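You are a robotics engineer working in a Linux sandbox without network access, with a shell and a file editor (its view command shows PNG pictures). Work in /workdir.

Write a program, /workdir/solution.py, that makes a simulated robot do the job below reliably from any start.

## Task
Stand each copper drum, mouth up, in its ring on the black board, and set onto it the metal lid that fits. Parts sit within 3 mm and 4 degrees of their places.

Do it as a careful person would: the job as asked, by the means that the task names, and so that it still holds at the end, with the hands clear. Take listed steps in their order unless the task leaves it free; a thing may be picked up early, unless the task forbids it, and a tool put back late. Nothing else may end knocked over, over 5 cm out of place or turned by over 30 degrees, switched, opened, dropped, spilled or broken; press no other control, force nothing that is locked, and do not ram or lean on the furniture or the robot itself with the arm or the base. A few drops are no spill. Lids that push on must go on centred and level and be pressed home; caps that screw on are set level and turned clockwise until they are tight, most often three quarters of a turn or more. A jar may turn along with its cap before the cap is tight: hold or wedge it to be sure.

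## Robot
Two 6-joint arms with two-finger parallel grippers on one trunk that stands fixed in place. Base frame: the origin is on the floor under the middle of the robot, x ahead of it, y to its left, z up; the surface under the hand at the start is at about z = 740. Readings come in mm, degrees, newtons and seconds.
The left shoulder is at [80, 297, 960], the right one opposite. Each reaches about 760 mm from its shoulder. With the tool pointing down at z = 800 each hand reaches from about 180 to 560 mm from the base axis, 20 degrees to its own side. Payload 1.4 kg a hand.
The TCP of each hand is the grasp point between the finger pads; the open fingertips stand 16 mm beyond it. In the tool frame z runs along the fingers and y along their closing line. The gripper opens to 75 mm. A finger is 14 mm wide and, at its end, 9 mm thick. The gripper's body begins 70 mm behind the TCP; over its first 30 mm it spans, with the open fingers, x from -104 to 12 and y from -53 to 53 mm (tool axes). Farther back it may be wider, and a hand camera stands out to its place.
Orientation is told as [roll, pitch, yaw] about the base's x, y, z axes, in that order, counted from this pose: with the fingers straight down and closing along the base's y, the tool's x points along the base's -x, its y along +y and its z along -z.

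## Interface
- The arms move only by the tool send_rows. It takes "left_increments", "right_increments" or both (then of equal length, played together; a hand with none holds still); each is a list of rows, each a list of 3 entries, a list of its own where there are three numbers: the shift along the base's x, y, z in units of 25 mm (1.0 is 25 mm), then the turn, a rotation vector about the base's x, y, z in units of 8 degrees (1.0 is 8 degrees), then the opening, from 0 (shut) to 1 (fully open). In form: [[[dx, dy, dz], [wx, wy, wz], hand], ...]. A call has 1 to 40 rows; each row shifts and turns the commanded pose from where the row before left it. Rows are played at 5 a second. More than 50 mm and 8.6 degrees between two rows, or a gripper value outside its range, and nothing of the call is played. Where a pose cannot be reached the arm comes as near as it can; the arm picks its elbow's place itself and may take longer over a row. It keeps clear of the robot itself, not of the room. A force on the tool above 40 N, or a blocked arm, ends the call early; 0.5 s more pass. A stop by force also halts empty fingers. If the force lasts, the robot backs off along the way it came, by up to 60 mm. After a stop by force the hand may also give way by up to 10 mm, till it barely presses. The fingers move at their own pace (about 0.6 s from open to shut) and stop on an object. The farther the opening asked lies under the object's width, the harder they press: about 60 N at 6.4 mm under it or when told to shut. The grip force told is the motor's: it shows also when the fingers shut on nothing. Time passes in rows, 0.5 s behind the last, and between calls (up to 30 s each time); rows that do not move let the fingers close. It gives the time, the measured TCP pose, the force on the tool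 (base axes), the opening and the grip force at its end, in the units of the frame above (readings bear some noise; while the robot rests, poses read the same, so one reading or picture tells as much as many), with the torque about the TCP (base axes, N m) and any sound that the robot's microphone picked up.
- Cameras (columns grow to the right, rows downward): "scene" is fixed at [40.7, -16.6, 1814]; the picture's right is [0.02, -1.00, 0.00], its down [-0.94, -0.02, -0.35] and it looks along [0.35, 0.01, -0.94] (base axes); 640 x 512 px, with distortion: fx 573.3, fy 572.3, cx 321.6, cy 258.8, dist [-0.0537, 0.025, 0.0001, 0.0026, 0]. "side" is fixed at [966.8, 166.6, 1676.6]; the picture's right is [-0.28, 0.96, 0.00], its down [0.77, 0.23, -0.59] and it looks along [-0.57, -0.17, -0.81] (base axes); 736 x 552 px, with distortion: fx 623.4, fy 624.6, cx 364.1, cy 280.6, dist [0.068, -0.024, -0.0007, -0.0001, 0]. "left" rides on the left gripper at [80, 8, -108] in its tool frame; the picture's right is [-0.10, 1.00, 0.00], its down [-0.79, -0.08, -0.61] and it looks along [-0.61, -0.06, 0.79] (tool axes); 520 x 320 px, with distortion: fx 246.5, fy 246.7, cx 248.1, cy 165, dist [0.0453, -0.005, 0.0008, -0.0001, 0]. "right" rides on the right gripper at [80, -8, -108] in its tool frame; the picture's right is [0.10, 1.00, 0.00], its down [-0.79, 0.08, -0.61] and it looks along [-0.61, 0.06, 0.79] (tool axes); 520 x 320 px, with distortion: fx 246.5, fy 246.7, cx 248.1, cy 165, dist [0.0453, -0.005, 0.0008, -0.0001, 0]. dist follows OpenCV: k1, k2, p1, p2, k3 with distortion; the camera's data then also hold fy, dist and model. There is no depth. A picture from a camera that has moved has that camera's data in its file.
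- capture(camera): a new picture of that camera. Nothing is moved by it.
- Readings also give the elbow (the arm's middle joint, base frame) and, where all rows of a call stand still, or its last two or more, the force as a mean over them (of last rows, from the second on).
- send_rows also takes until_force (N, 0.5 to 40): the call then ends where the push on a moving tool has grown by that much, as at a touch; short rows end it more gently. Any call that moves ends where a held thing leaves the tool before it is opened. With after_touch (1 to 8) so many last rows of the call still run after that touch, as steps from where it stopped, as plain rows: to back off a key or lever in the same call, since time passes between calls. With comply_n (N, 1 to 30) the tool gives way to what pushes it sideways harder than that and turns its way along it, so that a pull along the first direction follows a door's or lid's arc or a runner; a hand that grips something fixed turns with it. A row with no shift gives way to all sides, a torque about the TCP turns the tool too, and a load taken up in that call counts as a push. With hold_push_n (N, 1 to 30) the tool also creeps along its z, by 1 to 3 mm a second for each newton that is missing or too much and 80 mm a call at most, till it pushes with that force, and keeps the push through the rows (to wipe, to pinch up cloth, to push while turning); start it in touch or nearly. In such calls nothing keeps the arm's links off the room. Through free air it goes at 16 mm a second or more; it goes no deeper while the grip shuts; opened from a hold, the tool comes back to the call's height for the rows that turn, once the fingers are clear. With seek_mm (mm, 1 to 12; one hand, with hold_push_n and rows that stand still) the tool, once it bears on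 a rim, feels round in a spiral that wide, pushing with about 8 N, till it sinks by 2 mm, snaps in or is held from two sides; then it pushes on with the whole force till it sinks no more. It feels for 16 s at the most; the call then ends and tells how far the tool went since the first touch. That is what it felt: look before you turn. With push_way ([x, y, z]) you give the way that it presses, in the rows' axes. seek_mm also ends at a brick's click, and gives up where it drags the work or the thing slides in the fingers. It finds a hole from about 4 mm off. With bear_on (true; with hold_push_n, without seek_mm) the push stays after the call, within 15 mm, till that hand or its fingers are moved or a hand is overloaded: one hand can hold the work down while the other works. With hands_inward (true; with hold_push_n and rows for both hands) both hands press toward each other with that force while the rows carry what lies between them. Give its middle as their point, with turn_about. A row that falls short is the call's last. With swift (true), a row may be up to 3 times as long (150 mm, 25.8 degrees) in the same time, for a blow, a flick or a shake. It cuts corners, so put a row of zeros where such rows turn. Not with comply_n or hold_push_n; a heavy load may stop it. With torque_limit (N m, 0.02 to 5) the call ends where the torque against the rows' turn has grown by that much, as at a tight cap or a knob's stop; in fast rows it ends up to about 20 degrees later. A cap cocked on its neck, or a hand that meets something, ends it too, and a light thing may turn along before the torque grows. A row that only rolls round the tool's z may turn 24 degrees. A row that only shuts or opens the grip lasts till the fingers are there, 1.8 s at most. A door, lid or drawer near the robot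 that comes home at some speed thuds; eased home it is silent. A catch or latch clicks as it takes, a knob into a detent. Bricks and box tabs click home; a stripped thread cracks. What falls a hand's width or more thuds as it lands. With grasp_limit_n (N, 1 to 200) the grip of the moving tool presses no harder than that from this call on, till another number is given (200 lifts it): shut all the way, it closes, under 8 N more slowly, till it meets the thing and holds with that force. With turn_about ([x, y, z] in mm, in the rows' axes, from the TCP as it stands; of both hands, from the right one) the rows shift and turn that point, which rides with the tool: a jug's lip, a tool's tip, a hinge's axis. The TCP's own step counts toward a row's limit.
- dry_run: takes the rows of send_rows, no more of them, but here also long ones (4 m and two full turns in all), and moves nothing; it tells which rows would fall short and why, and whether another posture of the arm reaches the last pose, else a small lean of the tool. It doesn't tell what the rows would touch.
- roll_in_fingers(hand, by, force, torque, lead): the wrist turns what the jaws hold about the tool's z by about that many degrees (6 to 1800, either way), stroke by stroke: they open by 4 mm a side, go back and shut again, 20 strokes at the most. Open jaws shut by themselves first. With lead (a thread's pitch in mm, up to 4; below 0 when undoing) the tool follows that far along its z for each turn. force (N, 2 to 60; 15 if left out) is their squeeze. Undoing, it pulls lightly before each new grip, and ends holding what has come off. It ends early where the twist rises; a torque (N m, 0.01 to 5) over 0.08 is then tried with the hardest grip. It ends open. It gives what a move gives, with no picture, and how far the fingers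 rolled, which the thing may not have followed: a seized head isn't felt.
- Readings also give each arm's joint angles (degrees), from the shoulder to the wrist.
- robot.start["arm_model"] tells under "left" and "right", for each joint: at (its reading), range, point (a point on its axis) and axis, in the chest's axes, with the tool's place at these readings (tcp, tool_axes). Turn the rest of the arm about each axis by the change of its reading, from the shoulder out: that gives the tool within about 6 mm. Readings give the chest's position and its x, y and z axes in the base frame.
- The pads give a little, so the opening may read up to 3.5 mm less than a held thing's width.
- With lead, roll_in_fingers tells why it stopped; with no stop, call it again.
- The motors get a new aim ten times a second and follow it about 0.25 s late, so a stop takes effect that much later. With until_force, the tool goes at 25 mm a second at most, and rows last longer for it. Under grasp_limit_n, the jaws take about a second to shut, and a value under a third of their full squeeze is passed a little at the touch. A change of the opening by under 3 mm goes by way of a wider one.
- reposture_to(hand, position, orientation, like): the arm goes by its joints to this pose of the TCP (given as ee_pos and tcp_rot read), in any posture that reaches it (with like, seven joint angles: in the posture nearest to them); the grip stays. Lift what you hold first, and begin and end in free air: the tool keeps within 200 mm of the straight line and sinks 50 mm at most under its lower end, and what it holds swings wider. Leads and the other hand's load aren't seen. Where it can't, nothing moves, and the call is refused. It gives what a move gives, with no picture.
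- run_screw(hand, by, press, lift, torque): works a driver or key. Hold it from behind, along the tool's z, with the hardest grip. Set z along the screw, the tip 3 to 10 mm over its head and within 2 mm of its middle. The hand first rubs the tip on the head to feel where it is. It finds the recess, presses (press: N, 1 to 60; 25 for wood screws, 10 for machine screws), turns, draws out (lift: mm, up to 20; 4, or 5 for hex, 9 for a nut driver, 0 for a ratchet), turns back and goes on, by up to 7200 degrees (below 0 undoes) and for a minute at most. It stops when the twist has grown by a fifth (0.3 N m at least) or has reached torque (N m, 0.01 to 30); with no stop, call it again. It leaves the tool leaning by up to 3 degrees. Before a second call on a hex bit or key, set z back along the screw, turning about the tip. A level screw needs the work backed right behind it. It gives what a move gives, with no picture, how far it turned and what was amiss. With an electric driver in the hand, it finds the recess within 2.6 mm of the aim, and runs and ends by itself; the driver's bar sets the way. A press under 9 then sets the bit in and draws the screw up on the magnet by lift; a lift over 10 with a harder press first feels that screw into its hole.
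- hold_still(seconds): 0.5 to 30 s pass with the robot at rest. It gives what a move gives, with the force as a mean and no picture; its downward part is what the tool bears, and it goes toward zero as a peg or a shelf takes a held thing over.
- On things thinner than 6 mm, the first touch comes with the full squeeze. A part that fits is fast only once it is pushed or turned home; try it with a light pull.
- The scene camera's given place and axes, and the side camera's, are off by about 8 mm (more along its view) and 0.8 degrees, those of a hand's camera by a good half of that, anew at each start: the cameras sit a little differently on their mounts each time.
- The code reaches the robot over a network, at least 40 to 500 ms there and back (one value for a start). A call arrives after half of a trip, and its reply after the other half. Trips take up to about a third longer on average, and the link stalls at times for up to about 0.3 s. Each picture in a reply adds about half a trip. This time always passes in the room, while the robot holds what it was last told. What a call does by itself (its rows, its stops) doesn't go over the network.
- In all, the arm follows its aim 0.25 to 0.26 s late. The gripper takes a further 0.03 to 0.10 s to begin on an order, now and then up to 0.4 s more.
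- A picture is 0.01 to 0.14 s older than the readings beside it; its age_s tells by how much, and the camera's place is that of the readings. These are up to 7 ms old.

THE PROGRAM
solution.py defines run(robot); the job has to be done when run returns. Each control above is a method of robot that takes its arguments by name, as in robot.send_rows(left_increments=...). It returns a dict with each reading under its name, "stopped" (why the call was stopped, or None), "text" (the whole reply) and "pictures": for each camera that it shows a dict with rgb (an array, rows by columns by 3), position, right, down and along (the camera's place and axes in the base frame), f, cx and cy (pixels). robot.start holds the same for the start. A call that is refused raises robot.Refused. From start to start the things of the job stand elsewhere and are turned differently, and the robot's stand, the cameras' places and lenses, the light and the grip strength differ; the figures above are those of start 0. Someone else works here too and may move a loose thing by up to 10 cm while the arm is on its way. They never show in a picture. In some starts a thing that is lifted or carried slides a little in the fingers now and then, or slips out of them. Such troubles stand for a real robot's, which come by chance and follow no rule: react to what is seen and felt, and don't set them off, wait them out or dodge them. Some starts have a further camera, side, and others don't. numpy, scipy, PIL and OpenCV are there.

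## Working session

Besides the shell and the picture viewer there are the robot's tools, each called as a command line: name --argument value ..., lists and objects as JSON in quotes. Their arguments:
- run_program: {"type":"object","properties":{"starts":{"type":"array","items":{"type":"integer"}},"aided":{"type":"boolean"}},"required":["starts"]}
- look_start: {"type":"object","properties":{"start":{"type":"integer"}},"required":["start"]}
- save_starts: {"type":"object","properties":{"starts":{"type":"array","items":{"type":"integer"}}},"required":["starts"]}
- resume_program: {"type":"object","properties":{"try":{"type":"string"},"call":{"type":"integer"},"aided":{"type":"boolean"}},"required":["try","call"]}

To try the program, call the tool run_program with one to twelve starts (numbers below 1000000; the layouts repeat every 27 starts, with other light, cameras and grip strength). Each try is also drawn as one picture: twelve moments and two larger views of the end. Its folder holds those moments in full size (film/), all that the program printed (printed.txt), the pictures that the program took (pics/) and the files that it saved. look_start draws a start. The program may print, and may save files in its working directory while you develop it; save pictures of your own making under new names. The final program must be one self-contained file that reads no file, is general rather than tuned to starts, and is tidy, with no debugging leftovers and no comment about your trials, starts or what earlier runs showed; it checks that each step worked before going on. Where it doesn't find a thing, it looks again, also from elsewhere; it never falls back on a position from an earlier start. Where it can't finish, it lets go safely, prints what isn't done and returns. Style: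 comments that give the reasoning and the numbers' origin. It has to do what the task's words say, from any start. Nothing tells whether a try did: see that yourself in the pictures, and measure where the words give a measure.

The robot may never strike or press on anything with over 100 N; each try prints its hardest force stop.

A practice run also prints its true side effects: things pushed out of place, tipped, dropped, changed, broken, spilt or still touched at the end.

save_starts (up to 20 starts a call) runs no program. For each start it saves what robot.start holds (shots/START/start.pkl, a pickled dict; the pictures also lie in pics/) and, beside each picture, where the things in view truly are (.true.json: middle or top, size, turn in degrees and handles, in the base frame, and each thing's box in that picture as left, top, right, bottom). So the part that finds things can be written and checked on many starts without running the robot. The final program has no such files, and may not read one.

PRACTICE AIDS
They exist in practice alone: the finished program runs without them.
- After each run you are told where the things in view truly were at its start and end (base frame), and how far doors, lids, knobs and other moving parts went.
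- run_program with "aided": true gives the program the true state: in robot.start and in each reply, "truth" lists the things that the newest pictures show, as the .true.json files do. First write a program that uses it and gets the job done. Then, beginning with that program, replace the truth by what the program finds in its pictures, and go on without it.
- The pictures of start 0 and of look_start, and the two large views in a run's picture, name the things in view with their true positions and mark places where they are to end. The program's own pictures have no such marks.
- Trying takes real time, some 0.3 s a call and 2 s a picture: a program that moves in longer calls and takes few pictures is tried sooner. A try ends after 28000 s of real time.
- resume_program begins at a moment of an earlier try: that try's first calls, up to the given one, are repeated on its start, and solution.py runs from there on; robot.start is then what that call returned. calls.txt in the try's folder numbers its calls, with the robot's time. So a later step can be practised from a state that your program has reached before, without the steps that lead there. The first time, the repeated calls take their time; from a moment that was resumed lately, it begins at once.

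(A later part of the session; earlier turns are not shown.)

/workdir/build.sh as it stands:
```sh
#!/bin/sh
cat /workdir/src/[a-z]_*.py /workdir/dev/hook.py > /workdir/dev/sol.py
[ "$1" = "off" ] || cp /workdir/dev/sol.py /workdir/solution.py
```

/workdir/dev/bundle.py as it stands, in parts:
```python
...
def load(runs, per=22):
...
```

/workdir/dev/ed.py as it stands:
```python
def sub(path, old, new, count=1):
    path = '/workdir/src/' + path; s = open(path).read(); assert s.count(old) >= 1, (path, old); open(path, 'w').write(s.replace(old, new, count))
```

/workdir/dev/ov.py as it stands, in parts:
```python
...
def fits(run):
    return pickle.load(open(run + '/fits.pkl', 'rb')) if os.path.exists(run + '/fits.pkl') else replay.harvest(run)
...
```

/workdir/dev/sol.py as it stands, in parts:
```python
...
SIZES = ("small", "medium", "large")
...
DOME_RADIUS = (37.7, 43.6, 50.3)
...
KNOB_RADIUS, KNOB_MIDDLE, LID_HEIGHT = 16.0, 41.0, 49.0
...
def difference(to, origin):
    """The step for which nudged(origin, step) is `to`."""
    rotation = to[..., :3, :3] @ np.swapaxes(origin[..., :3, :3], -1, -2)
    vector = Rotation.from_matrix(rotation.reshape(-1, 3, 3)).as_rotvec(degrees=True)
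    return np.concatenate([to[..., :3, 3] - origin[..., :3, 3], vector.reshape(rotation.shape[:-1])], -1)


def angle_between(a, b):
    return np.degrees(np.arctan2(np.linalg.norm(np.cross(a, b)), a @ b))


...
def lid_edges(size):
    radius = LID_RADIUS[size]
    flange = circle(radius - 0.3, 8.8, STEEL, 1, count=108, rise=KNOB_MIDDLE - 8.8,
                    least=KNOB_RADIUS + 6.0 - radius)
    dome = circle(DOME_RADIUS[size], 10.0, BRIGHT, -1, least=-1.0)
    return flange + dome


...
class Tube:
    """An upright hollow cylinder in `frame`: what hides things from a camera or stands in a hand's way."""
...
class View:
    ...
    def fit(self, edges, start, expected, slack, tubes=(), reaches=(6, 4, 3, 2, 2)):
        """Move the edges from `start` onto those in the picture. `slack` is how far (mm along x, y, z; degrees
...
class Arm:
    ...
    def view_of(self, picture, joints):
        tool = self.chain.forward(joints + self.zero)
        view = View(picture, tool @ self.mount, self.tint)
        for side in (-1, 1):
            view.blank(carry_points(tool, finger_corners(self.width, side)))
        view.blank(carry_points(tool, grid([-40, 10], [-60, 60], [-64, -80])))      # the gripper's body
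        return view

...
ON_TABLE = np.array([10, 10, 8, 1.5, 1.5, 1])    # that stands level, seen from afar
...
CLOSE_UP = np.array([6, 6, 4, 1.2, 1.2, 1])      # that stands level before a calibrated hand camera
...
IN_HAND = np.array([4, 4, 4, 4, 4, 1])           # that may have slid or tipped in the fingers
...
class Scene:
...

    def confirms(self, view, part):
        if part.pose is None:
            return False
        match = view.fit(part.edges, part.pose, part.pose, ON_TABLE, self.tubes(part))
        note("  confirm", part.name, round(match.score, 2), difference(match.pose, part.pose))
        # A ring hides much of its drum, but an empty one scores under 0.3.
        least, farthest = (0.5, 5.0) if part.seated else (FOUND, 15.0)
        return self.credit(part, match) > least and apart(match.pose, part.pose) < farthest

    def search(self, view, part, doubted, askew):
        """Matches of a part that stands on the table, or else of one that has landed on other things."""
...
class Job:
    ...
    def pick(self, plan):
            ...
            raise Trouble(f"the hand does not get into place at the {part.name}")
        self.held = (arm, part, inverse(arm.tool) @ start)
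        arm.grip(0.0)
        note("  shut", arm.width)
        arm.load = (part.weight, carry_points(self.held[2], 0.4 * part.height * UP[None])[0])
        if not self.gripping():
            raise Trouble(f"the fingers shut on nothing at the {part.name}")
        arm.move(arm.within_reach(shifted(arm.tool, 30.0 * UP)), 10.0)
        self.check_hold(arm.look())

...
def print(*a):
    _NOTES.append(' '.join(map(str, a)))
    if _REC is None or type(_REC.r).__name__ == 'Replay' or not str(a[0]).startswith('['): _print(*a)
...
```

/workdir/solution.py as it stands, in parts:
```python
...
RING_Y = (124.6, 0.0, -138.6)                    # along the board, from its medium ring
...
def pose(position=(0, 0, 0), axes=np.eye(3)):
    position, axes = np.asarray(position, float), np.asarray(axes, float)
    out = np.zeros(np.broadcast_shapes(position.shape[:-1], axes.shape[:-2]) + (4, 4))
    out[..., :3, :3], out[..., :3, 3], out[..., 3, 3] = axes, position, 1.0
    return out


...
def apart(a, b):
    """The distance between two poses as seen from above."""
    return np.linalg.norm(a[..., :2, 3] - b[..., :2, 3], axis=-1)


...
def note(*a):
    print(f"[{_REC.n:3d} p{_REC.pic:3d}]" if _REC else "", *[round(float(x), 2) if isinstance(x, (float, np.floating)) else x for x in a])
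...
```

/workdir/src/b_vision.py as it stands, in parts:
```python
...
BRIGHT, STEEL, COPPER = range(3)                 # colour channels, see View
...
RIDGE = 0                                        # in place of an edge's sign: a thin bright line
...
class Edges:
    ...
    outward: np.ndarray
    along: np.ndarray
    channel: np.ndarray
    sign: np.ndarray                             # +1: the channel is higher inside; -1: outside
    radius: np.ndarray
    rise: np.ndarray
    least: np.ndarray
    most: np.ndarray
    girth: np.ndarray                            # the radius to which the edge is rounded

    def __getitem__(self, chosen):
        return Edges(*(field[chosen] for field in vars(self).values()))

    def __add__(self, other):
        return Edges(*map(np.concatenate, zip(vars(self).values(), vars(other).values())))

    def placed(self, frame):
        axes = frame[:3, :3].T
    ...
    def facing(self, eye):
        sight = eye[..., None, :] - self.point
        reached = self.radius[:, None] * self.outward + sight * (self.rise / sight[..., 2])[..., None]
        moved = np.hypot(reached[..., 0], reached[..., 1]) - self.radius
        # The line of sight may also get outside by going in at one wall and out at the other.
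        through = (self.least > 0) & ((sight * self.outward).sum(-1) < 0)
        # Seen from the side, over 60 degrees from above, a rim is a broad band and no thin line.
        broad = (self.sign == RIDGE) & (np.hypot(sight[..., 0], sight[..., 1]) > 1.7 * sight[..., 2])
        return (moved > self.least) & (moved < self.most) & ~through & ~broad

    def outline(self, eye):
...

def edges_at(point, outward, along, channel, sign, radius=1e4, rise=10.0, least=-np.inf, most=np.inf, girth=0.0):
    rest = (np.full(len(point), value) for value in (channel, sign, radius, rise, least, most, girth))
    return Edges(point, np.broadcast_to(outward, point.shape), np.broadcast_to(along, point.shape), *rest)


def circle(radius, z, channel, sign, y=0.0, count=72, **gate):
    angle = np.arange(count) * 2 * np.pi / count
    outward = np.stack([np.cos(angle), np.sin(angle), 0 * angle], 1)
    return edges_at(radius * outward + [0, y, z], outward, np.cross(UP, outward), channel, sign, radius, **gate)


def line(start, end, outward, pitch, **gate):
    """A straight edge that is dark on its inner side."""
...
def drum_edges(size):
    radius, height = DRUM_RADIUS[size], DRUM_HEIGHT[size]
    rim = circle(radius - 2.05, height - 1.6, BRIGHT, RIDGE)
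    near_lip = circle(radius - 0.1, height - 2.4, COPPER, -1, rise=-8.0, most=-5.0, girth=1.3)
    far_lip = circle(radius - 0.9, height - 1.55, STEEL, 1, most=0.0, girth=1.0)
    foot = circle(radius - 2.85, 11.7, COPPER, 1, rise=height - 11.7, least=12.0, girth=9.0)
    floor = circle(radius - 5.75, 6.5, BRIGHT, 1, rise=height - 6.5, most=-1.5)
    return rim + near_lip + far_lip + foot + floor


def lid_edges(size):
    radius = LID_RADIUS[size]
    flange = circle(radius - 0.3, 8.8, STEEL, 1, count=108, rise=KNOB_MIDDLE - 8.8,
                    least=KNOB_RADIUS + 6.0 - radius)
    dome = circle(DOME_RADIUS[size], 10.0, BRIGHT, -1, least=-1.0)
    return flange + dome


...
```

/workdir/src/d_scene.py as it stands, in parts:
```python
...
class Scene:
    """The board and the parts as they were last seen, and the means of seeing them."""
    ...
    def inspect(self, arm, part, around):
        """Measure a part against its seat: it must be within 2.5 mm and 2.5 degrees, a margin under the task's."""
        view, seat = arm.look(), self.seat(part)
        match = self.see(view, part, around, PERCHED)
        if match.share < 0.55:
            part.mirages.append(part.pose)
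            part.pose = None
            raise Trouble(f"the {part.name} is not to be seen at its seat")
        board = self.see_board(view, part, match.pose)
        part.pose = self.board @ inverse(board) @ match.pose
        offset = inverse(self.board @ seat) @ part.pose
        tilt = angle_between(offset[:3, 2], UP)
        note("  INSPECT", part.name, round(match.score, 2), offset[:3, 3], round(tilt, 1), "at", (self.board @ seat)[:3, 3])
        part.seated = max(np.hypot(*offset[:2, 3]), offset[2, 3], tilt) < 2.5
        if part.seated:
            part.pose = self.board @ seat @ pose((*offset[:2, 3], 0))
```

View /workdir/runs/017_start1026/film.png

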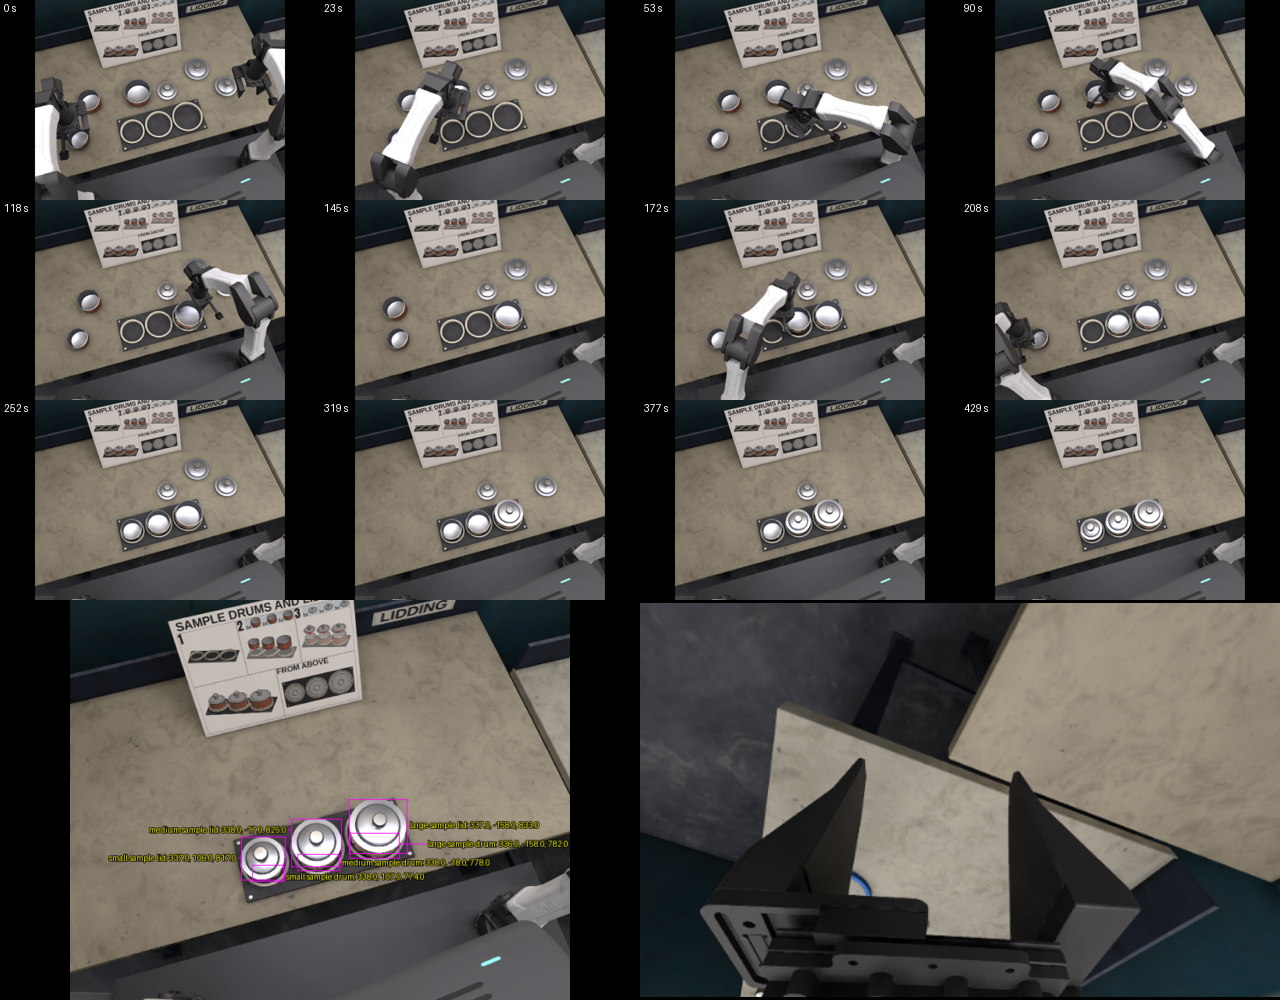

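```bash
cd /workdir && cat > dev/margin.py <<'EOF'
import sys, re, os, numpy as np
D, LR, LD = [], [], []
for r in sys.argv[1:]:
    f = r + '/notes.txt' if os.path.exists(r + '/notes.txt') else r + '/printed.txt'; o = {}
    for l in open(f):
        m = re.search(r'INSPECT (\w+) (\w+) \S+ \[(.*?)\]', l)
        if m: o[m[1], m[2]] = np.array(m[3].split(), float)[:2]
    for s in ('small', 'medium', 'large'):
        if (s, 'lid') in o:
            d, l = o[s, 'drum'], o[s, 'lid'] + .6 * o[s, 'drum']; D.append(np.hypot(*d)); LR.append(np.hypot(*l)); LD.append(np.hypot(*(l - d)))
for n, v in (('drum-ring', D), ('lid-ring', LR), ('lid-drum', LD)): print(n, len(v), np.percentile(v, [50, 90]).round(2), np.sort(v)[-6:].round(2))
EOF
python3 dev/margin.py runs/01[23567]_*; grep -hE "OFFSET|INSPECT" runs/017_start1026/notes.txt runs/017_start1043/notes.txt | cut -c10-100
```

```text
drum-ring 105 [1.17 1.64] [1.78 1.8  1.89 1.9  1.92 1.94]
lid-ring 105 [0.97 1.76] [1.95 1.95 2.09 2.1  2.11 2.46]
lid-drum 105 [0.88 1.34] [1.43 1.43 1.44 1.48 1.6  1.64]
]   OFFSET [ 7.1 -2.7 43.2] 1.1 height 24.0 aim [0. 0.]
]   OFFSET [ 2.  -3.9 23.4] 1.0 height 24.0 aim [0. 0.]
]   OFFSET [ 2.8 -0.8 22.8] 0.4 height 24.0 aim [0. 0.]
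]   OFFSET [ 1.4 -0.7 23. ] 0.2 height 24.0 aim [0. 0.]
]   OFFSET [-1.  -0.9 -0.2] 0.2 height -3.6 aim [0. 0.]
]   INSPECT large drum 0.81 [-1.  -0.7 -0.4] 0.1 at [ 335.6 -158.7  748. ]
]   OFFSET [ 2.9  2.3 42.9] 1.8 height 24.0 aim [0. 0.]
]   OFFSET [ 0.1  0.3 23.5] 0.7 height 24.0 aim [0. 0.]
]   OFFSET [0.4 0.4 0.7] 0.2 height -3.2 aim [0. 0.]
]   INSPECT medium drum 0.91 [0.8 0.7 0.2] 0.0 at [336.7 -20.1 748. ]
]   OFFSET [ 2.7  1.2 46.9] 0.7 height 24.0 aim [0. 0.]
]   OFFSET [-0.1  0.7 21.5] 1.4 height 24.0 aim [0. 0.]
]   OFFSET [-1.8 -0.4  1.2] 1.0 height -3.2 aim [0. 0.]
]   OFFSET [ 1.6 -0.4  3.5] 0.2 height 3.0 aim [1.4 0.3]
]   OFFSET [ 1.6 -0.1  0.8] 0.1 height -3.6 aim [1.4 0.3]
]   OFFSET [1.1 0.5 2.4] 0.1 height 3.0 aim [0.5 0.4]
]   OFFSET [1.3 1.  1. ] 0.0 height -4.0 aim [0.5 0.4]
]   INSPECT small drum 0.89 [1.3 1.2 0.6] 0.2 at [337.7 104.5 748. ]
]   OFFSET [ 4.6  1.2 35.6] 1.1 height 11.0 aim [0. 0.]
]   OFFSET [ 1.6 -0.2 10.8] 0.2 height 11.0 aim [0. 0.]
]   OFFSET [ 0.6  0.3 10.1] 0.1 height 11.0 aim [0. 0.]
]   OFFSET [1.7 1.  5.6] 1.9 height -3.4 aim [0. 0.]
]   OFFSET [-0.7  0.8  9.7] 0.4 height 11.0 aim [-1.8 -0.8]
]   OFFSET [-1.4 -0.4 11.5] 0.3 height 11.0 aim [-1.8 -0.8]
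]   OFFSET [-1.7 -0.8 -0.2] 0.3 height -4.0 aim [-1.8 -0.8]
]   OFFSET [-0.4 -0.3  0.8] 0.1 height 3.0 aim [-0.8 -0.3]
]   OFFSET [ 0.4  0.1 -0.3] 0.3 height -4.4 aim [-0.8 -0.3]
]   INSPECT large lid 0.92 [ 0.4 -0.  -0.4] 0.1 at [ 335.1 -159.2  809. ]
]   OFFSET [ 2.9  0.6 33.6] 0.8 height 11.0 aim [0. 0.]
]   OFFSET [-0.1 -0.1  9.4] 0.3 height 11.0 aim [0. 0.]
]   OFFSET [1.1 1.1 0.4] 0.1 height -3.2 aim [0. 0.]
]   OFFSET [1.2 1.3 1.1] 0.1 height 3.0 aim [-0.6 -0.6]
]   OFFSET [1.  1.2 1.6] 0.3 height 3.0 aim [-0.6 -0.6]
]   OFFSET [ 0.7 -0.3  2.4] 0.4 height 3.0 aim [-0.6 -0.6]
]   OFFSET [0.6 1.2 0.3] 0.4 height -4.0 aim [-0.6 -0.6]
]   INSPECT medium lid 0.92 [ 0.7  1.3 -0.1] 0.2 at [337.2 -19.7 801. ]
]   OFFSET [-2.9 -1.8 28.4] 0.5 height 11.0 aim [0. 0.]
]   OFFSET [-0.6  0.8 12. ] 0.3 height 11.0 aim [0. 0.]
]   OFFSET [ 0.1  0.7 -0. ] 0.2 height -3.2 aim [0. 0.]
]   INSPECT small lid 0.89 [-0.4  0.1 -0.1] 0.3 at [338.5 105.2 793. ]
]   OFFSET [ 1.3  3.6 45.6] 1.2 height 24.0 aim [0. 0.]
]   OFFSET [-0.6  0.5 22. ] 1.6 height 24.0 aim [0. 0.]
]   OFFSET [ 0.9 -0.7  0.9] 0.8 height -3.2 aim [0. 0.]
]   INSPECT large drum 0.77 [ 1.6 -1.   0.1] 0.2 at [ 415.1 -364.   748. ]
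]   OFFSET [-0.4  0.8 46.9] 1.4 height 24.0 aim [0. 0.]
]   OFFSET [ 1.3  0.  22.9] 0.5 height 24.0 aim [0. 0.]
]   OFFSET [ 1.1 -0.4  0.4] 0.9 height -3.2 aim [0. 0.]
]   INSPECT medium drum 0.88 [1.  0.1 0.5] 0.2 at [ 412.5 -225.4  748. ]
]   OFFSET [-1.4  0.8 40.2] 0.9 height 24.0 aim [0. 0.]
]   OFFSET [-1.1  1.5 24.1] 0.3 height 24.0 aim [0. 0.]
]   OFFSET [0.  1.7 1.1] 0.4 height -3.2 aim [0. 0.]
]   OFFSET [2.5 2.1 6.2] 0.5 height 3.0 aim [-0.1 -1.2]
]   OFFSET [1.3 1.  4.8] 0.4 height 3.0 aim [-0.1 -1.2]
]   OFFSET [-0.7 -1.3  1.1] 0.3 height 3.0 aim [-0.1 -1.2]
]   OFFSET [ 0.7 -0.8  0.9] 0.5 height -4.0 aim [-0.1 -1.2]
]   INSPECT small drum 0.85 [ 0.8 -0.4  0.7] 0.3 at [ 410.2 -100.8  748. ]
]   OFFSET [ 0.9 -1.2 34.6] 1.2 height 11.0 aim [0. 0.]
]   OFFSET [ 1.3 -2.1 10.2] 0.4 height 11.0 aim [0. 0.]
]   OFFSET [ 0.3  0.8 11.6] 0.1 height 11.0 aim [0. 0.]
]   OFFSET [1.  0.7 0. ] 0.3 height -3.4 aim [0. 0.]
]   INSPECT large lid 0.92 [ 0.8  0.7 -0.1] 0.0 at [ 416.  -364.6  809. ]
]   OFFSET [ 1.2  1.  31. ] 0.6 height 11.0 aim [0. 0.]
]   OFFSET [ 0.6  0.5 13.3] 0.4 height 11.0 aim [0. 0.]
]   OFFSET [-0.5  0.3  0.2] 0.5 height -3.2 aim [0. 0.]
]   INSPECT medium lid 0.93 [-0.6  0.2  0.2] 0.1 at [ 413.1 -225.3  801. ]
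]   OFFSET [-1.1 -1.1 30.9] 0.2 height 11.0 aim [0. 0.]
]   OFFSET [ 0.2  0.7 11.6] 0.2 height 11.0 aim [0. 0.]
]   OFFSET [ 0.3  0.9 -0.2] 0.3 height -3.2 aim [0. 0.]
]   INSPECT small lid 0.89 [ 0.3  0.8 -0.4] 0.2 at [ 410.7 -101.1  793. ]
```

```bash
cd /workdir && cat > /tmp/e.py <<'EOF'
import sys; sys.path.insert(0, '/workdir/dev')
from ed import sub
sub('d_scene.py', '''        """Measure a part against its seat: it must be within 2.5 mm and 2.5 degrees, a margin under the task's."""
''', '''        """Measure a part against its seat and its ring's axis. It must be within 2.3 mm and 2.3 degrees:
        the task's 3 mm, less what this measurement may be off."""
''')
sub('d_scene.py', '''        part.seated = max(np.hypot(*offset[:2, 3]), offset[2, 3], tilt) < 2.5
''', '''        off_ring = apart(seat @ offset, pose((0, RING_Y[part.size], 0)))
        part.seated = max(np.hypot(*offset[:2, 3]), off_ring, offset[2, 3], tilt) < 2.3
''')
EOF
python3 /tmp/e.py; cat > dev/reseat.py <<'EOF'

# ======== practice test: each part's first two inspections fail
_ins = Scene.inspect; _NI = {}
def _ins2(self, arm, part, around):
    _ins(self, arm, part, around); _NI[part.name] = _NI.get(part.name, 0) + 1
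    if _NI[part.name] <= 2: part.seated = False; note('FORCED unseated', part.name)
Scene.inspect = _ins2
EOF
./build.sh && cat dev/reseat.py >> solution.py
```

```text
(no output)
```

run_program --starts '[221,226,233]' --aided true

```text
start 221: the program ran to its end; ended at 783 s after 412 calls; force stops 0; side effects: none; picture: runs/018_start221/film.png
truly, at the start (base frame, mm): small sample drum middle [372.0, 143.0, 766.0], turned 157.0 degrees; small sample lid middle [494.0, -319.0, 764.0], turned -92.0 degrees; medium sample drum middle [581.0, 8.0, 770.0], turned -33.0 degrees; medium sample lid middle [408.0, -648.0, 764.0], turned 7.0 degrees; large sample drum middle [512.0, -169.0, 774.0], turned -93.0 degrees; large sample lid middle [547.0, -519.0, 764.0], turned -90.0 degrees
truly, at the end (base frame, mm): small sample drum middle [337.0, -108.0, 774.0], turned 168.0 degrees; small sample lid middle [336.0, -108.0, 817.0], turned -102.0 degrees; medium sample drum middle [338.0, -230.0, 778.0], turned -87.0 degrees; medium sample lid middle [338.0, -231.0, 825.0], turned 157.0 degrees; large sample drum middle [337.0, -370.0, 782.0], turned -150.0 degrees; large sample lid middle [337.0, -370.0, 833.0], turned -80.0 degrees
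All drums stand in their rings with their lids on.
cpu 108.088056132

start 226: the program ran to its end; ended at 869 s after 463 calls; force stops 0; side effects: none; picture: runs/018_start226/film.png
truly, at the start (base frame, mm): small sample drum middle [412.0, 110.0, 766.0], turned 70.0 degrees; small sample lid middle [565.0, -318.0, 764.0], turned -90.0 degrees; medium sample drum middle [549.0, 51.0, 770.0], turned -51.0 degrees; medium sample lid middle [404.0, -633.0, 764.0], turned -57.0 degrees; large sample drum middle [604.0, -124.0, 774.0], turned -76.0 degrees; large sample lid middle [595.0, -515.0, 764.0], turned 147.0 degrees
truly, at the end (base frame, mm): small sample drum middle [408.0, -106.0, 774.0], turned -68.0 degrees; small sample lid middle [408.0, -107.0, 817.0], turned 160.0 degrees; medium sample drum middle [408.0, -231.0, 778.0], turned 154.0 degrees; medium sample lid middle [408.0, -231.0, 825.0], turned 73.0 degrees; large sample drum middle [408.0, -371.0, 782.0], turned 3.0 degrees; large sample lid middle [408.0, -370.0, 833.0], turned -93.0 degrees
All drums stand in their rings with their lids on.
cpu 114.283910568

start 233: the program ran to its end; ended at 1146 s after 543 calls; force stops 0; side effects: none; picture: runs/018_start233/film.png
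truly, at the start (base frame, mm): small sample drum middle [361.0, 68.0, 766.0], turned 175.0 degrees; small sample lid middle [599.0, -349.0, 764.0], turned -76.0 degrees; medium sample drum middle [515.0, 113.0, 770.0], turned -49.0 degrees; medium sample lid middle [464.0, -573.0, 764.0], turned 9.0 degrees; large sample drum middle [589.0, -106.0, 774.0], turned -117.0 degrees; large sample lid middle [666.0, -520.0, 764.0], turned -45.0 degrees
truly, at the end (base frame, mm): small sample drum middle [407.0, -107.0, 774.0], turned 65.0 degrees; small sample lid middle [408.0, -107.0, 817.0], turned -67.0 degrees; medium sample drum middle [409.0, -230.0, 778.0], turned -173.0 degrees; medium sample lid middle [408.0, -230.0, 825.0], turned 134.0 degrees; large sample drum middle [408.0, -369.0, 782.0], turned 103.0 degrees; large sample lid middle [409.0, -369.0, 833.0], turned -112.0 degrees
A step did not work: the small drum is not where it was seen.
A step did not work: the right arm stopped in row 1 (right hand): the held thing left the tool; the commanded pose is now the measured one.
A step did not work: the right arm stopped in row 5 (right hand): the held thing left the tool; the commanded pose is now the measured one.
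A step did not work: the large lid is not where it was seen.
A step did not work: the large lid is not where it was seen.
All drums stand in their rings with their lids on.
cpu 153.003712664
```

```bash
cd /workdir && grep -vE " mv |board|OFFSET| miss " runs/018_start233/notes.txt | grep -E "large lid|did not|STOPPED|held|shut" | awk '/PLAN large lid/{f=1} f' | cut -c1-170 | head -60; grep -h "confirm large lid" runs/018_start233/notes.txt | tail -8
```

```text
[268 p 91] PLAN large lid right [ 676.5 -508.8  740. ] [ 0.  0. 41.] lean 45 -20.0 40.0 51.5 [425.  40. 740.] False
[271 p 92]   see large lid 0.49 0.69 134 [ 5.5  2.7  3.2 -0.4 -0.6 -0. ]
[274 p 93]   see large lid 0.45 0.61 142 [ 1.3 -0.5  1.9 -0.6 -1.7  0. ]
[279 p 94]   see large lid 0.43 0.63 142 [ 0.7  0.3  0.3 -0.  -0.2  0. ]
[280 p 94]   shut 30.7
[282 p 95]   held 0.44 0.58 139 30.7 [ 0.4  0.5 -0.  -0.  -0.3  0. ] tcp in part [ 1.2 -0.1 42.2]
[283 p 95] STOPPED stopped in row 5 (right hand): the held thing left the tool; the commanded pose is now the measured one
A step did not work: the right arm stopped in row 5 (right hand): the held thing left the tool; the commanded pose is now the measured one.
[289 p 96]   found large lid 0.94 [ 666.4 -514.7  740. ] 0.0
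[289 p 96] PLAN large lid right [ 666.4 -514.7  740. ] [ 0.  0. 41.] lean 45 -20.0 40.0 60.6 [425.  40. 740.] False
[292 p 97]   see large lid 0.48 0.66 137 [ 5.3  2.3  3.4 -0.4 -0.5 -0. ]
[294 p 98]   see large lid 0.5 0.63 143 [ 1.8 -0.   0.9  0.1  0.5 -0. ]
[296 p 99]   see large lid 0.42 0.55 142 [ 0.7  0.2  0.7 -0.  -0.1  0. ]
A step did not work: the large lid is not where it was seen.
[300 p100]   found large lid 0.84 [ 666.4 -514.7  740. ] 0.0
[300 p100] PLAN large lid right [ 666.4 -514.7  740. ] [ 0.  0. 41.] lean 50 10.0 40.0 64.8 [425.  40. 740.] False
[303 p101]   see large lid 0.57 0.71 144 [ 7.3  3.3  3.1  0.2 -1.4  0. ]
[305 p102]   see large lid 0.5 0.64 144 [ 1.  -0.   1.6 -0.1 -1.1  0. ]
[307 p103]   see large lid 0.42 0.55 144 [ 0.3  0.   1.2  0.6 -0.8  0. ]
A step did not work: the large lid is not where it was seen.
[311 p104]   found large lid 0.74 [ 666.4 -514.8  740. ] 0.0
[311 p104] PLAN large lid right [ 666.4 -514.8  740. ] [ 0.  0. 41.] lean 50 -50.0 40.0 65.7 [425.  40. 740.] False
[314 p105]   see large lid 0.47 0.65 144 [ 5.2  1.4  4.1 -1.2 -0.9  0. ]
[319 p106]   see large lid 0.43 0.65 144 [ 0.5 -2.4  2.1 -0.8 -0.9 -0. ]
[323 p107]   see large lid 0.37 0.56 144 [ 0.9 -0.3  0.5 -0.6 -0.4  0. ]
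[324 p107]   shut 30.6
[326 p108]   held 0.33 0.53 144 30.6 [ 3.2  0.1 -0.9 -0.7 -0.2 -0. ] tcp in part [-0.9 -2.  41.3]
[330 p109]   held 0.37 0.58 144 30.6 [-0.8 -3.2  0.9  0.1  1.1 -0. ] tcp in part [ 1.2  0.5 40.5]
[341 p110]   confirm large lid 0.94 [ 8.8  2.7 -1.9 -0.2  0.1  0. ]
[341 p110] PLAN large lid right [425.  40. 740.] [ 0.  0. 41.] lean 0 140.0 -10.0 2.0 [ 414.9 -363.1  809. ] True
[345 p111]   see large lid 0.92 1.0 115 [ 9.3  5.2  5.7  1.   0.1 -0. ]
[349 p112]   see large lid 0.92 1.0 118 [-0.4  0.5  0.5  0.1 -0.1 -0. ]
[351 p113]   see large lid 0.92 1.0 111 [-1.6  1.3 -0.   0.  -0.   0. ]
[352 p113]   shut 31.1
[354 p114]   held 0.92 1.0 110 31.1 [ 0.3  0.3  0.9  0.1 -0.1 -0. ] tcp in part [-1.5 -0.2 40.5]
[357 p115]   held 0.88 0.96 112 30.3 [ 0.1 -0.2 -8.1  0.   0.1  0. ] tcp in part [-1.6 -0.1 48.5]
[359 p116]   held 0.92 1.0 112 30.3 [ 0.  -0.  -0.1 -0.  -0.1  0. ] tcp in part [-1.5 -0.1 48.7]
[364 p117]   held 0.92 1.0 112 30.3 [-0.   0.   0.  -0.   0.1  0. ] tcp in part [-1.6 -0.1 48.6]
[366 p118]   held 0.91 0.99 112 30.3 [-0.  -0.  -0.1  0.1  0.1 -0. ] tcp in part [-1.6 -0.1 48.7]
[370 p119]   INSPECT large lid 0.92 [-0.1  0.7 -0.3] 0.1 at [ 414.9 -363.1  809. ]
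[370 p119] FORCED unseated large lid
[374 p120]   confirm large lid 0.94 [ 0.5  0.4 -0.4  0.   0.1  0. ]
[374 p120] PLAN large lid right [ 414.8 -362.4  809. ] [ 0.  0. 41.] lean 0 -10.0 -10.0 0.0 [ 414.9 -363.1  809. ] True
[376 p121]   INSPECT large lid 0.93 [-0.1  0.8 -0.4] 0.1 at [ 414.9 -363.1  809. ]
[376 p121] FORCED unseated large lid
[377 p122]   see large lid 0.93 1.0 125 [ 1.1  1.   0.5 -0.6  0.1  0. ]
[379 p123]   see large lid 0.92 1.0 118 [-0.1  0.2  0.1  0.  -0.1  0. ]
[381 p124]   see large lid 0.91 0.99 111 [0.1 0.1 0.2 0.  0.1 0. ]
[382 p124]   shut 30.9
[384 p125]   held 0.88 0.96 110 30.9 [ 0.6 -0.4  2.  -0.1 -0.2  0. ] tcp in part [-1.1 -0.2 38.8]
[386 p126]   held 0.87 0.95 110 30.9 [-0.  -0.   0.1  0.  -0.1  0. ] tcp in part [-1.  -0.1 38.7]
[388 p127]   held 0.92 1.0 110 30.9 [ 0.   0.  -0.1  0.1  0.1  0. ] tcp in part [-1.1 -0.1 38.9]
[393 p128]   held 0.9 0.98 110 30.9 [ 0.1 -0.   0.  -0.1 -0.2  0. ] tcp in part [-1.  -0.1 38.8]
[398 p129]   held 0.9 0.98 110 30.9 [-0.   0.  -0.   0.   0.2 -0. ] tcp in part [-1.1 -0.1 38.8]
[400 p130]   held 0.92 1.0 110 30.9 [ 0.1 -0.   0.  -0.  -0.2  0. ] tcp in part [-1.  -0.1 38.8]
[404 p131]   INSPECT large lid 0.92 [ 1.   0.3 -0.4] 0.3 at [ 414.9 -363.1  809. ]
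[408 p132]   confirm large lid 0.94 [ 0.3  0.4  0.2 -0.1  0.1 -0. ]
[419 p135]   shut 31.1
[421 p136]   held 0.92 1.0 112 31.1 [-1.8  0.4 -0.2  0.   0.3 -0. ] tcp in part [-1.8 -0.3 40.7]
[425 p137]   held 0.88 0.96 114 30.6 [ 0.4 -0.2 -1.3 -0.1 -0.   0. ] tcp in part [-2.2 -0.  42.1]
[268 p 91]   confirm large lid 0.94 [ 0.  -0.  -2.5  0.2  0.4  0. ]
[341 p110]   confirm large lid 0.94 [ 8.8  2.7 -1.9 -0.2  0.1  0. ]
[374 p120]   confirm large lid 0.94 [ 0.5  0.4 -0.4  0.   0.1  0. ]
[408 p132]   confirm large lid 0.94 [ 0.3  0.4  0.2 -0.1  0.1 -0. ]
[440 p141]   confirm large lid 0.94 [ 0.3  0.4  0.2 -0.1  0.1 -0. ]
[479 p155]   confirm large lid 0.94 [ 0.3  0.4  0.1 -0.1  0.1 -0. ]
[515 p166]   confirm large lid 0.94 [ 0.3  0.4  0.2 -0.1  0.1 -0. ]
[543 p176]   confirm large lid 0.94 [ 0.3  0.4  0.3 -0.1  0.1 -0. ]
```

```bash
cd /workdir && export OMP_NUM_THREADS=1; sed -n 30,50p dev/ov.py; timeout 560 python3 dev/ov.py runs/018_start233 271 279 282 296 307 326 2>&1 | tail -3
```

```text
    while len(cells) % cols: cells.append(np.zeros((h, w, 3), np.uint8))
    cv2.imwrite(path, np.vstack([np.hstack(cells[i:i + cols]) for i in range(0, len(cells), cols)]))
if __name__ == '__main__':
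    F = fits(sys.argv[1]); want = sys.argv[2:]
    sel = [f for w in want for f in F if f['call'] == int(w.split(':')[0]) and (':' not in w or w.split(':')[1] in f['name'])]
    sheet([draw(f) for f in sel], '/tmp/m.png', cols=3 if len(sel) > 4 else 2, w=520 if len(sel) > 4 else 700, h=440 if len(sel) > 4 else 520)
```

View /tmp/m.png

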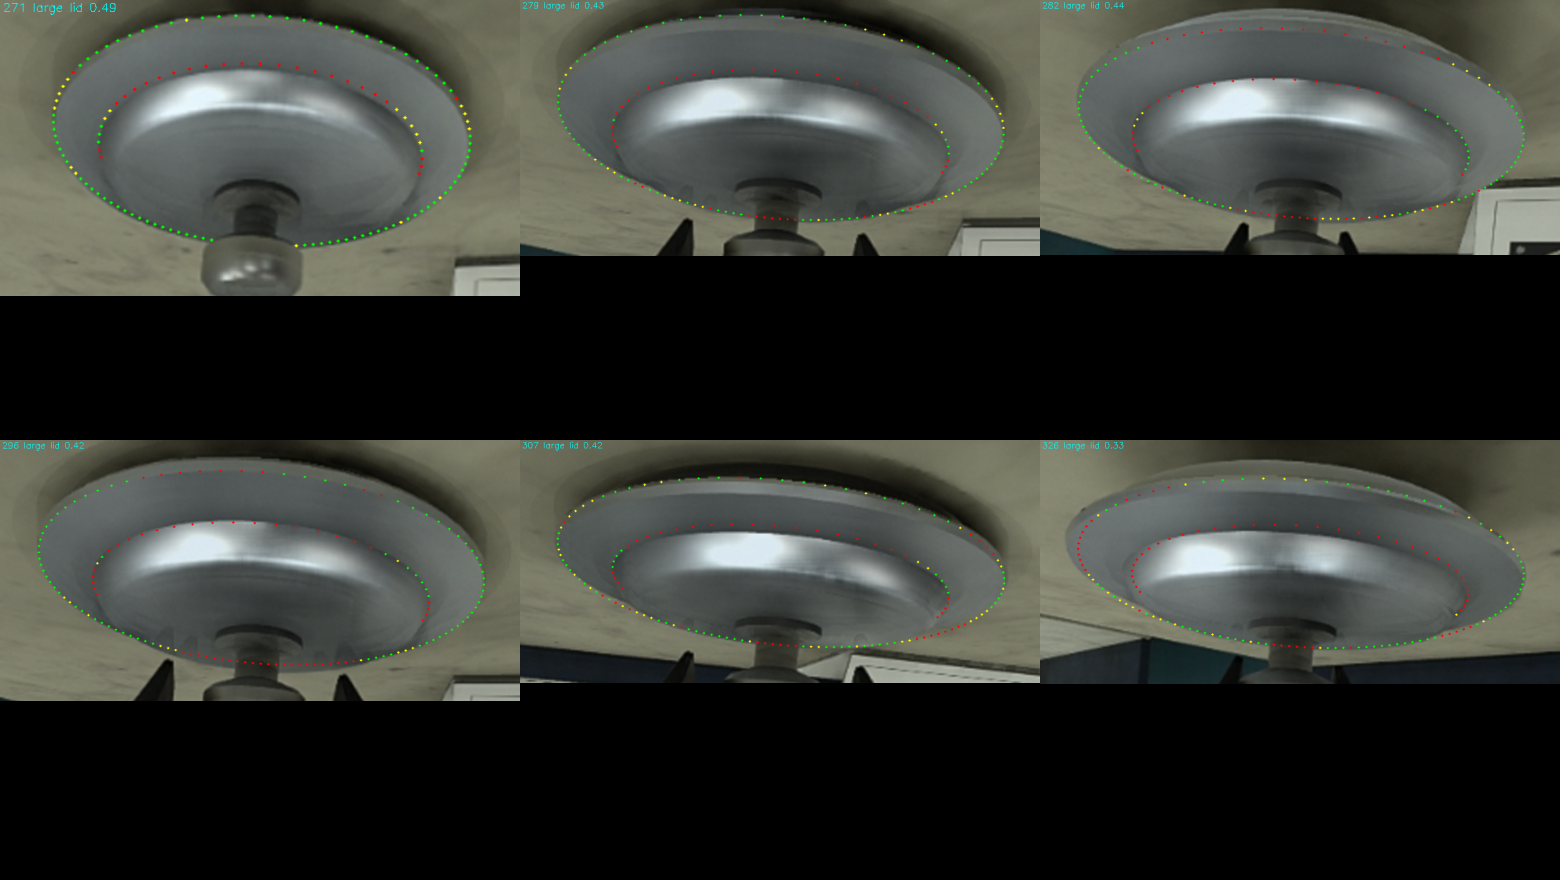

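```bash
cd /workdir && cp src/b_vision.py /tmp/b_old.py && cp dev/sol.py dev/sol_old.py && cat > /tmp/e.py <<'EOF'
import sys; sys.path.insert(0, '/workdir/dev')
from ed import sub
sub('b_vision.py', '''    girth: np.ndarray                            # the radius to which the edge is rounded
''', '''    slant: np.ndarray                            # degrees from above, beyond which it looks different
    girth: np.ndarray                            # the radius to which the edge is rounded
''')
sub('b_vision.py', '''        reached = self.radius[:, None] * self.outward + sight * (self.rise / sight[..., 2])[..., None]
        moved = np.hypot(reached[..., 0], reached[..., 1]) - self.radius
        # The line of sight may also get outside by going in at one wall and out at the other.
        through = (self.least > 0) & ((sight * self.outward).sum(-1) < 0)
        # Seen from the side, over 60 degrees from above, a rim is a broad band and no thin line.
        broad = (self.sign == RIDGE) & (np.hypot(sight[..., 0], sight[..., 1]) > 1.7 * sight[..., 2])
        return (moved > self.least) & (moved < self.most) & ~through & ~broad
''', '''        steep = np.degrees(np.arctan2(np.hypot(sight[..., 0], sight[..., 1]), sight[..., 2])) < self.slant
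        sight = sight * (self.rise / sight[..., 2])[..., None]
        reached = self.radius[:, None] * self.outward + sight
        moved = np.hypot(reached[..., 0], reached[..., 1]) - self.radius
        # The line of sight may also get outside by going in at one side and out at the other.
        through = (sight * self.outward).sum(-1) < np.minimum(self.least, 0)
        return steep & (moved > self.least) & (moved < self.most) & ~through
''')
sub('b_vision.py', '''def edges_at(point, outward, along, channel, sign, radius=1e4, rise=10.0, least=-np.inf, most=np.inf, girth=0.0):
    rest = (np.full(len(point), value) for value in (channel, sign, radius, rise, least, most, girth))
''', '''def edges_at(point, outward, along, channel, sign, radius=1e4, rise=10.0, least=-np.inf, most=np.inf,
             slant=np.inf, girth=0.0):
    rest = (np.full(len(point), value) for value in (channel, sign, radius, rise, least, most, slant, girth))
''')
sub('b_vision.py', '''    rim = circle(radius - 2.05, height - 1.6, BRIGHT, RIDGE)
''', '''    rim = circle(radius - 2.05, height - 1.6, BRIGHT, RIDGE, slant=60.0)        # from the side, it is a broad band
''')
sub('b_vision.py', '''                    least=KNOB_RADIUS + 6.0 - radius)
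    dome = circle(DOME_RADIUS[size], 10.0, BRIGHT, -1, least=-1.0)
''', '''                    least=KNOB_RADIUS + 6.0 - radius, girth=GI)
    dome = circle(DOME_RADIUS[size], 10.0, BRIGHT, -1, least=-1.0, slant=SL)  # a dark groove, seen from above
''')
EOF
python3 /tmp/e.py; grep -hE "PLAN .* lid" $(for r in runs/01[2-8]*; do ls $r/notes.txt $r/printed.txt 2>/dev/null | head -1; done) /dev/null -H | awk '{for(i=1;i<=NF;i++) if($i=="lean" && $(i+1)>=20) print $1,$2,$3,$4,$5,$6, $(i+1)}' | cut -c1-90; ls runs/*/fits.pkl
```

```text
runs/012_start10/printed.txt:[189 p 58] PLAN large lid 30
runs/012_start11/printed.txt:[184 p 59] PLAN large lid 30
runs/012_start14/printed.txt:[175 p 56] PLAN large lid 40
runs/012_start14/printed.txt:[185 p 59] PLAN large lid 40
runs/012_start17/printed.txt:[184 p 57] PLAN large lid 45
runs/012_start17/printed.txt:[191 p 59] PLAN large lid 45
runs/012_start17/printed.txt:[288 p 86] PLAN small lid 20
runs/012_start17/printed.txt:[303 p 90] PLAN small lid 20
runs/012_start9/printed.txt:[179 p 58] PLAN large lid 20
runs/013_start19/printed.txt:[127 p 44] PLAN large lid 20
runs/013_start19/printed.txt:[144 p 49] PLAN large lid 20
runs/014_start200/notes.txt:[215 p 69] PLAN large lid 30
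runs/014_start203/notes.txt:[177 p 58] PLAN large lid 40
runs/014_start204/notes.txt:[205 p 70] PLAN large lid 20
runs/017_start1029/notes.txt:[200 p 66] PLAN small lid 20
runs/017_start1033/notes.txt:[149 p 50] PLAN large lid 25
runs/017_start1036/notes.txt:[162 p 50] PLAN large lid 30
runs/017_start1043/notes.txt:[165 p 51] PLAN large lid 45
runs/017_start1043/notes.txt:[256 p 76] PLAN small lid 20
runs/018_start221/notes.txt:[235 p 83] PLAN large lid 20
runs/018_start226/notes.txt:[248 p 86] PLAN large lid 30
runs/018_start233/notes.txt:[268 p 91] PLAN large lid 45
runs/018_start233/notes.txt:[289 p 96] PLAN large lid 45
runs/018_start233/notes.txt:[300 p100] PLAN large lid right 50
runs/018_start233/notes.txt:[311 p104] PLAN large lid right 50
runs/018_start233/notes.txt:[479 p155] PLAN small lid right 20
runs/006_start0/fits.pkl
runs/007_start5/fits.pkl
runs/008_start0/fits.pkl
runs/008_start5/fits.pkl
runs/010_start1/fits.pkl
runs/010_start5/fits.pkl
runs/011_start2/fits.pkl
runs/011_start3/fits.pkl
runs/011_start4/fits.pkl
runs/011_start6/fits.pkl
runs/011_start7/fits.pkl
runs/011_start8/fits.pkl
runs/012_start11/fits.pkl
runs/012_start13/fits.pkl
runs/018_start233/fits.pkl
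```

```bash
cd /workdir && export OMP_NUM_THREADS=1; (timeout 570 python3 dev/replay.py runs/012_start14 runs/012_start17 runs/012_start10 & timeout 570 python3 dev/replay.py runs/017_start1043 runs/017_start1036 runs/017_start1033; wait) 2>&1 | tail; ./build.sh off; cat > dev/evall.py <<'EOF'
"""evall.py RUN... : lid (and drum) fits redone under model variants, by the view's slant"""
import sys, pickle; sys.path.insert(0, '/workdir/dev')
import sol, sol_old; from sol import *
import ov
sol.GI, sol.SL = 0., 90.
V = [('old', None, None), ('new', 0., 90.), ('s55', 0., 55.), ('s50', 0., 50.), ('s55g1', 1., 55.), ('s55g2', 2., 55.)]
rows = []
for r in sys.argv[1:]:
    for f in pickle.load(open(r + '/fits.pkl', 'rb')):
        if 'lid' not in f['name'] or f['share'] < .45 or not ({'see', 'confirms'} & set(f['stack'])): continue
        v = ov.view_of(f); size = SIZES.index(f['name'].split()[0]); o = []
        slant = angle_between(v.eye - f['pose'][:3, 3], f['pose'][:3, 2]); hand = 'see' in f['stack']
        for n, gi, sl in V:
            sol.GI, sol.SL = gi, sl
            e = sol_old.lid_edges(size) if n == 'old' else lid_edges(size)
            m = v.fit(e, f['pose'], f['pose'], (IN_HAND if 'check_hold' in f['stack'] else CLOSE_UP) if hand else ON_TABLE, [Tube(*t) for t in f['tubes']])
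            o.append([m.share, m.score, m.count, *difference(m.pose, f['pose'])[:3]])
        rows.append((hand, slant, np.array(o)))
np.set_printoptions(precision=2)
for hand, lo, hi in ((0, 0, 90), (1, 0, 30), (1, 30, 40), (1, 40, 50), (1, 50, 56), (1, 56, 62), (1, 62, 68), (1, 68, 90)):
    A = np.array([o for h, s, o in rows if h == hand and lo <= s < hi])
    if not len(A): continue
    print('hand' if hand else 'fixed', lo, hi, len(A))
    for i, (n, *_) in enumerate(V): print(f'   {n:6s} share', np.percentile(A[:, i, 0], [0, 10, 50]), 'score', np.percentile(A[:, i, 1], [0, 50]), 'n', int(np.median(A[:, i, 2])), 'shift', A[:, i, 3:].mean(0), np.abs(A[:, i, 3:]).max().round(1))
EOF
```

```text
runs/017_start1043 151
runs/017_start1036 154
runs/017_start1033 161
runs/012_start14 175
runs/012_start17 184
runs/012_start10 167
```

```bash
cd /workdir && export OMP_NUM_THREADS=1; python3 dev/evall.py runs/012_start1{0,1,4,7} runs/017_start10{43,36,33} runs/018_start233
```

```text
fixed 0 90 259
   old    share [0.95 1.   1.  ] score [0.89 0.94] n 150 shift [ 0.07 -0.   -0.27] 1.0
   new    share [0.95 1.   1.  ] score [0.89 0.94] n 149 shift [ 0.07 -0.01 -0.3 ] 1.0
   s55    share [0.95 1.   1.  ] score [0.89 0.94] n 149 shift [ 0.07 -0.01 -0.3 ] 1.0
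   s50    share [0.95 1.   1.  ] score [0.89 0.94] n 149 shift [ 0.07 -0.01 -0.3 ] 1.0
   s55g1  share [0.95 1.   1.  ] score [0.89 0.94] n 149 shift [ 0.11 -0.02 -0.49] 1.2
   s55g2  share [0.95 1.   1.  ] score [0.89 0.94] n 149 shift [ 0.14 -0.03 -0.68] 1.5
hand 0 30 202
   old    share [0.91 0.96 1.  ] score [0.83 0.92] n 113 shift [-0. -0.  0.] 0.2
   new    share [0.91 0.96 1.  ] score [0.83 0.92] n 112 shift [-0. -0. -0.] 0.2
   s55    share [0.91 0.96 1.  ] score [0.83 0.92] n 112 shift [-0. -0. -0.] 0.2
   s50    share [0.91 0.96 1.  ] score [0.83 0.92] n 112 shift [-0. -0. -0.] 0.2
   s55g1  share [0.91 0.96 1.  ] score [0.83 0.92] n 112 shift [-0.02 -0.   -0.19] 0.3
   s55g2  share [0.91 0.97 1.  ] score [0.82 0.92] n 112 shift [-0.04 -0.   -0.38] 0.5
hand 30 40 23
   old    share [0.91 0.96 1.  ] score [0.83 0.92] n 113 shift [-0.    0.    0.01] 0.0
   new    share [0.91 0.96 1.  ] score [0.83 0.92] n 112 shift [-0.    0.   -0.02] 0.2
   s55    share [0.91 0.96 1.  ] score [0.83 0.92] n 112 shift [-0.    0.   -0.02] 0.2
   s50    share [0.91 0.96 1.  ] score [0.83 0.92] n 112 shift [-0.    0.   -0.02] 0.2
   s55g1  share [0.91 0.96 1.  ] score [0.83 0.91] n 112 shift [-0.01  0.   -0.22] 0.4
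   s55g2  share [0.91 0.96 1.  ] score [0.83 0.91] n 112 shift [-0.03 -0.   -0.43] 0.6
hand 40 50 35
   old    share [0.96 0.97 0.99] score [0.87 0.9 ] n 112 shift [ 0.01 -0.    0.  ] 0.1
   new    share [0.97 0.98 1.  ] score [0.86 0.9 ] n 97 shift [ 0.01  0.   -0.05] 0.2
   s55    share [0.97 0.98 1.  ] score [0.86 0.9 ] n 97 shift [ 0.01  0.   -0.05] 0.2
   s50    share [0.97 0.98 1.  ] score [0.86 0.9 ] n 97 shift [ 0.01  0.   -0.05] 0.2
   s55g1  share [0.95 0.98 1.  ] score [0.83 0.9 ] n 96 shift [-0.01 -0.   -0.28] 0.4
   s55g2  share [0.91 0.98 1.  ] score [0.76 0.9 ] n 96 shift [-0.03 -0.01 -0.49] 0.7
hand 50 56 10
   old    share [0.88 0.89 0.93] score [0.78 0.83] n 112 shift [-0.01  0.   -0.01] 0.1
   new    share [0.85 0.92 0.95] score [0.76 0.82] n 93 shift [ 0.07 -0.02  0.  ] 0.2
   s55    share [0.85 0.92 0.95] score [0.76 0.82] n 93 shift [ 0.07 -0.02  0.  ] 0.2
   s50    share [0.84 0.91 0.95] score [0.74 0.8 ] n 87 shift [ 0.13 -0.04  0.  ] 0.2
   s55g1  share [0.86 0.92 0.94] score [0.76 0.82] n 93 shift [ 0.03 -0.01 -0.28] 0.4
   s55g2  share [0.81 0.91 0.93] score [0.71 0.8 ] n 91 shift [-0.02 -0.   -0.59] 0.8
hand 56 62 11
   old    share [0.59 0.6  0.67] score [0.43 0.48] n 136 shift [-0.05  0.03 -0.12] 1.0
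   new    share [0.66 0.67 0.72] score [0.49 0.52] n 97 shift [ 0.23 -0.06  0.26] 1.0
   s55    share [0.7  0.71 0.73] score [0.4  0.45] n 80 shift [0.09 0.02 0.23] 0.8
   s50    share [0.76 0.78 0.87] score [0.7  0.75] n 66 shift [0.03 0.05 0.22] 0.7
   s55g1  share [0.71 0.72 0.74] score [0.42 0.51] n 77 shift [ 0.19 -0.03 -0.  ] 0.8
   s55g2  share [0.71 0.75 0.79] score [0.44 0.56] n 76 shift [ 0.3  -0.07 -0.17] 0.9
hand 62 68 18
   old    share [0.51 0.54 0.62] score [0.37 0.47] n 142 shift [-0.04  0.   -0.  ] 0.5
   new    share [0.57 0.65 0.71] score [0.39 0.5 ] n 84 shift [-0.11  0.   -0.14] 1.5
   s55    share [0.72 0.75 0.89] score [0.61 0.77] n 56 shift [-0.28  0.06 -0.24] 1.3
   s50    share [0.72 0.79 0.92] score [0.61 0.79] n 56 shift [-0.28  0.06 -0.24] 1.3
   s55g1  share [0.72 0.77 0.93] score [0.61 0.79] n 56 shift [-0.19  0.06 -0.42] 1.4
   s55g2  share [0.67 0.75 0.9 ] score [0.43 0.76] n 56 shift [-0.02  0.02 -0.64] 2.1
hand 68 90 4
   old    share [0.5  0.51 0.55] score [0.3  0.36] n 144 shift [-0.45  0.15  0.17] 1.8
   new    share [0.57 0.59 0.62] score [0.33 0.37] n 80 shift [-0.83  0.23 -0.47] 2.6
   s55    share [0.87 0.87 0.9 ] score [0.73 0.76] n 52 shift [-1.01  0.21 -0.6 ] 2.6
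   s50    share [0.87 0.87 0.9 ] score [0.73 0.76] n 52 shift [-1.01  0.21 -0.6 ] 2.6
   s55g1  share [0.86 0.87 0.91] score [0.72 0.76] n 50 shift [-0.86  0.17 -0.73] 2.5
   s55g2  share [0.73 0.75 0.84] score [0.61 0.7 ] n 50 shift [-0.79  0.1  -1.02] 2.6
```

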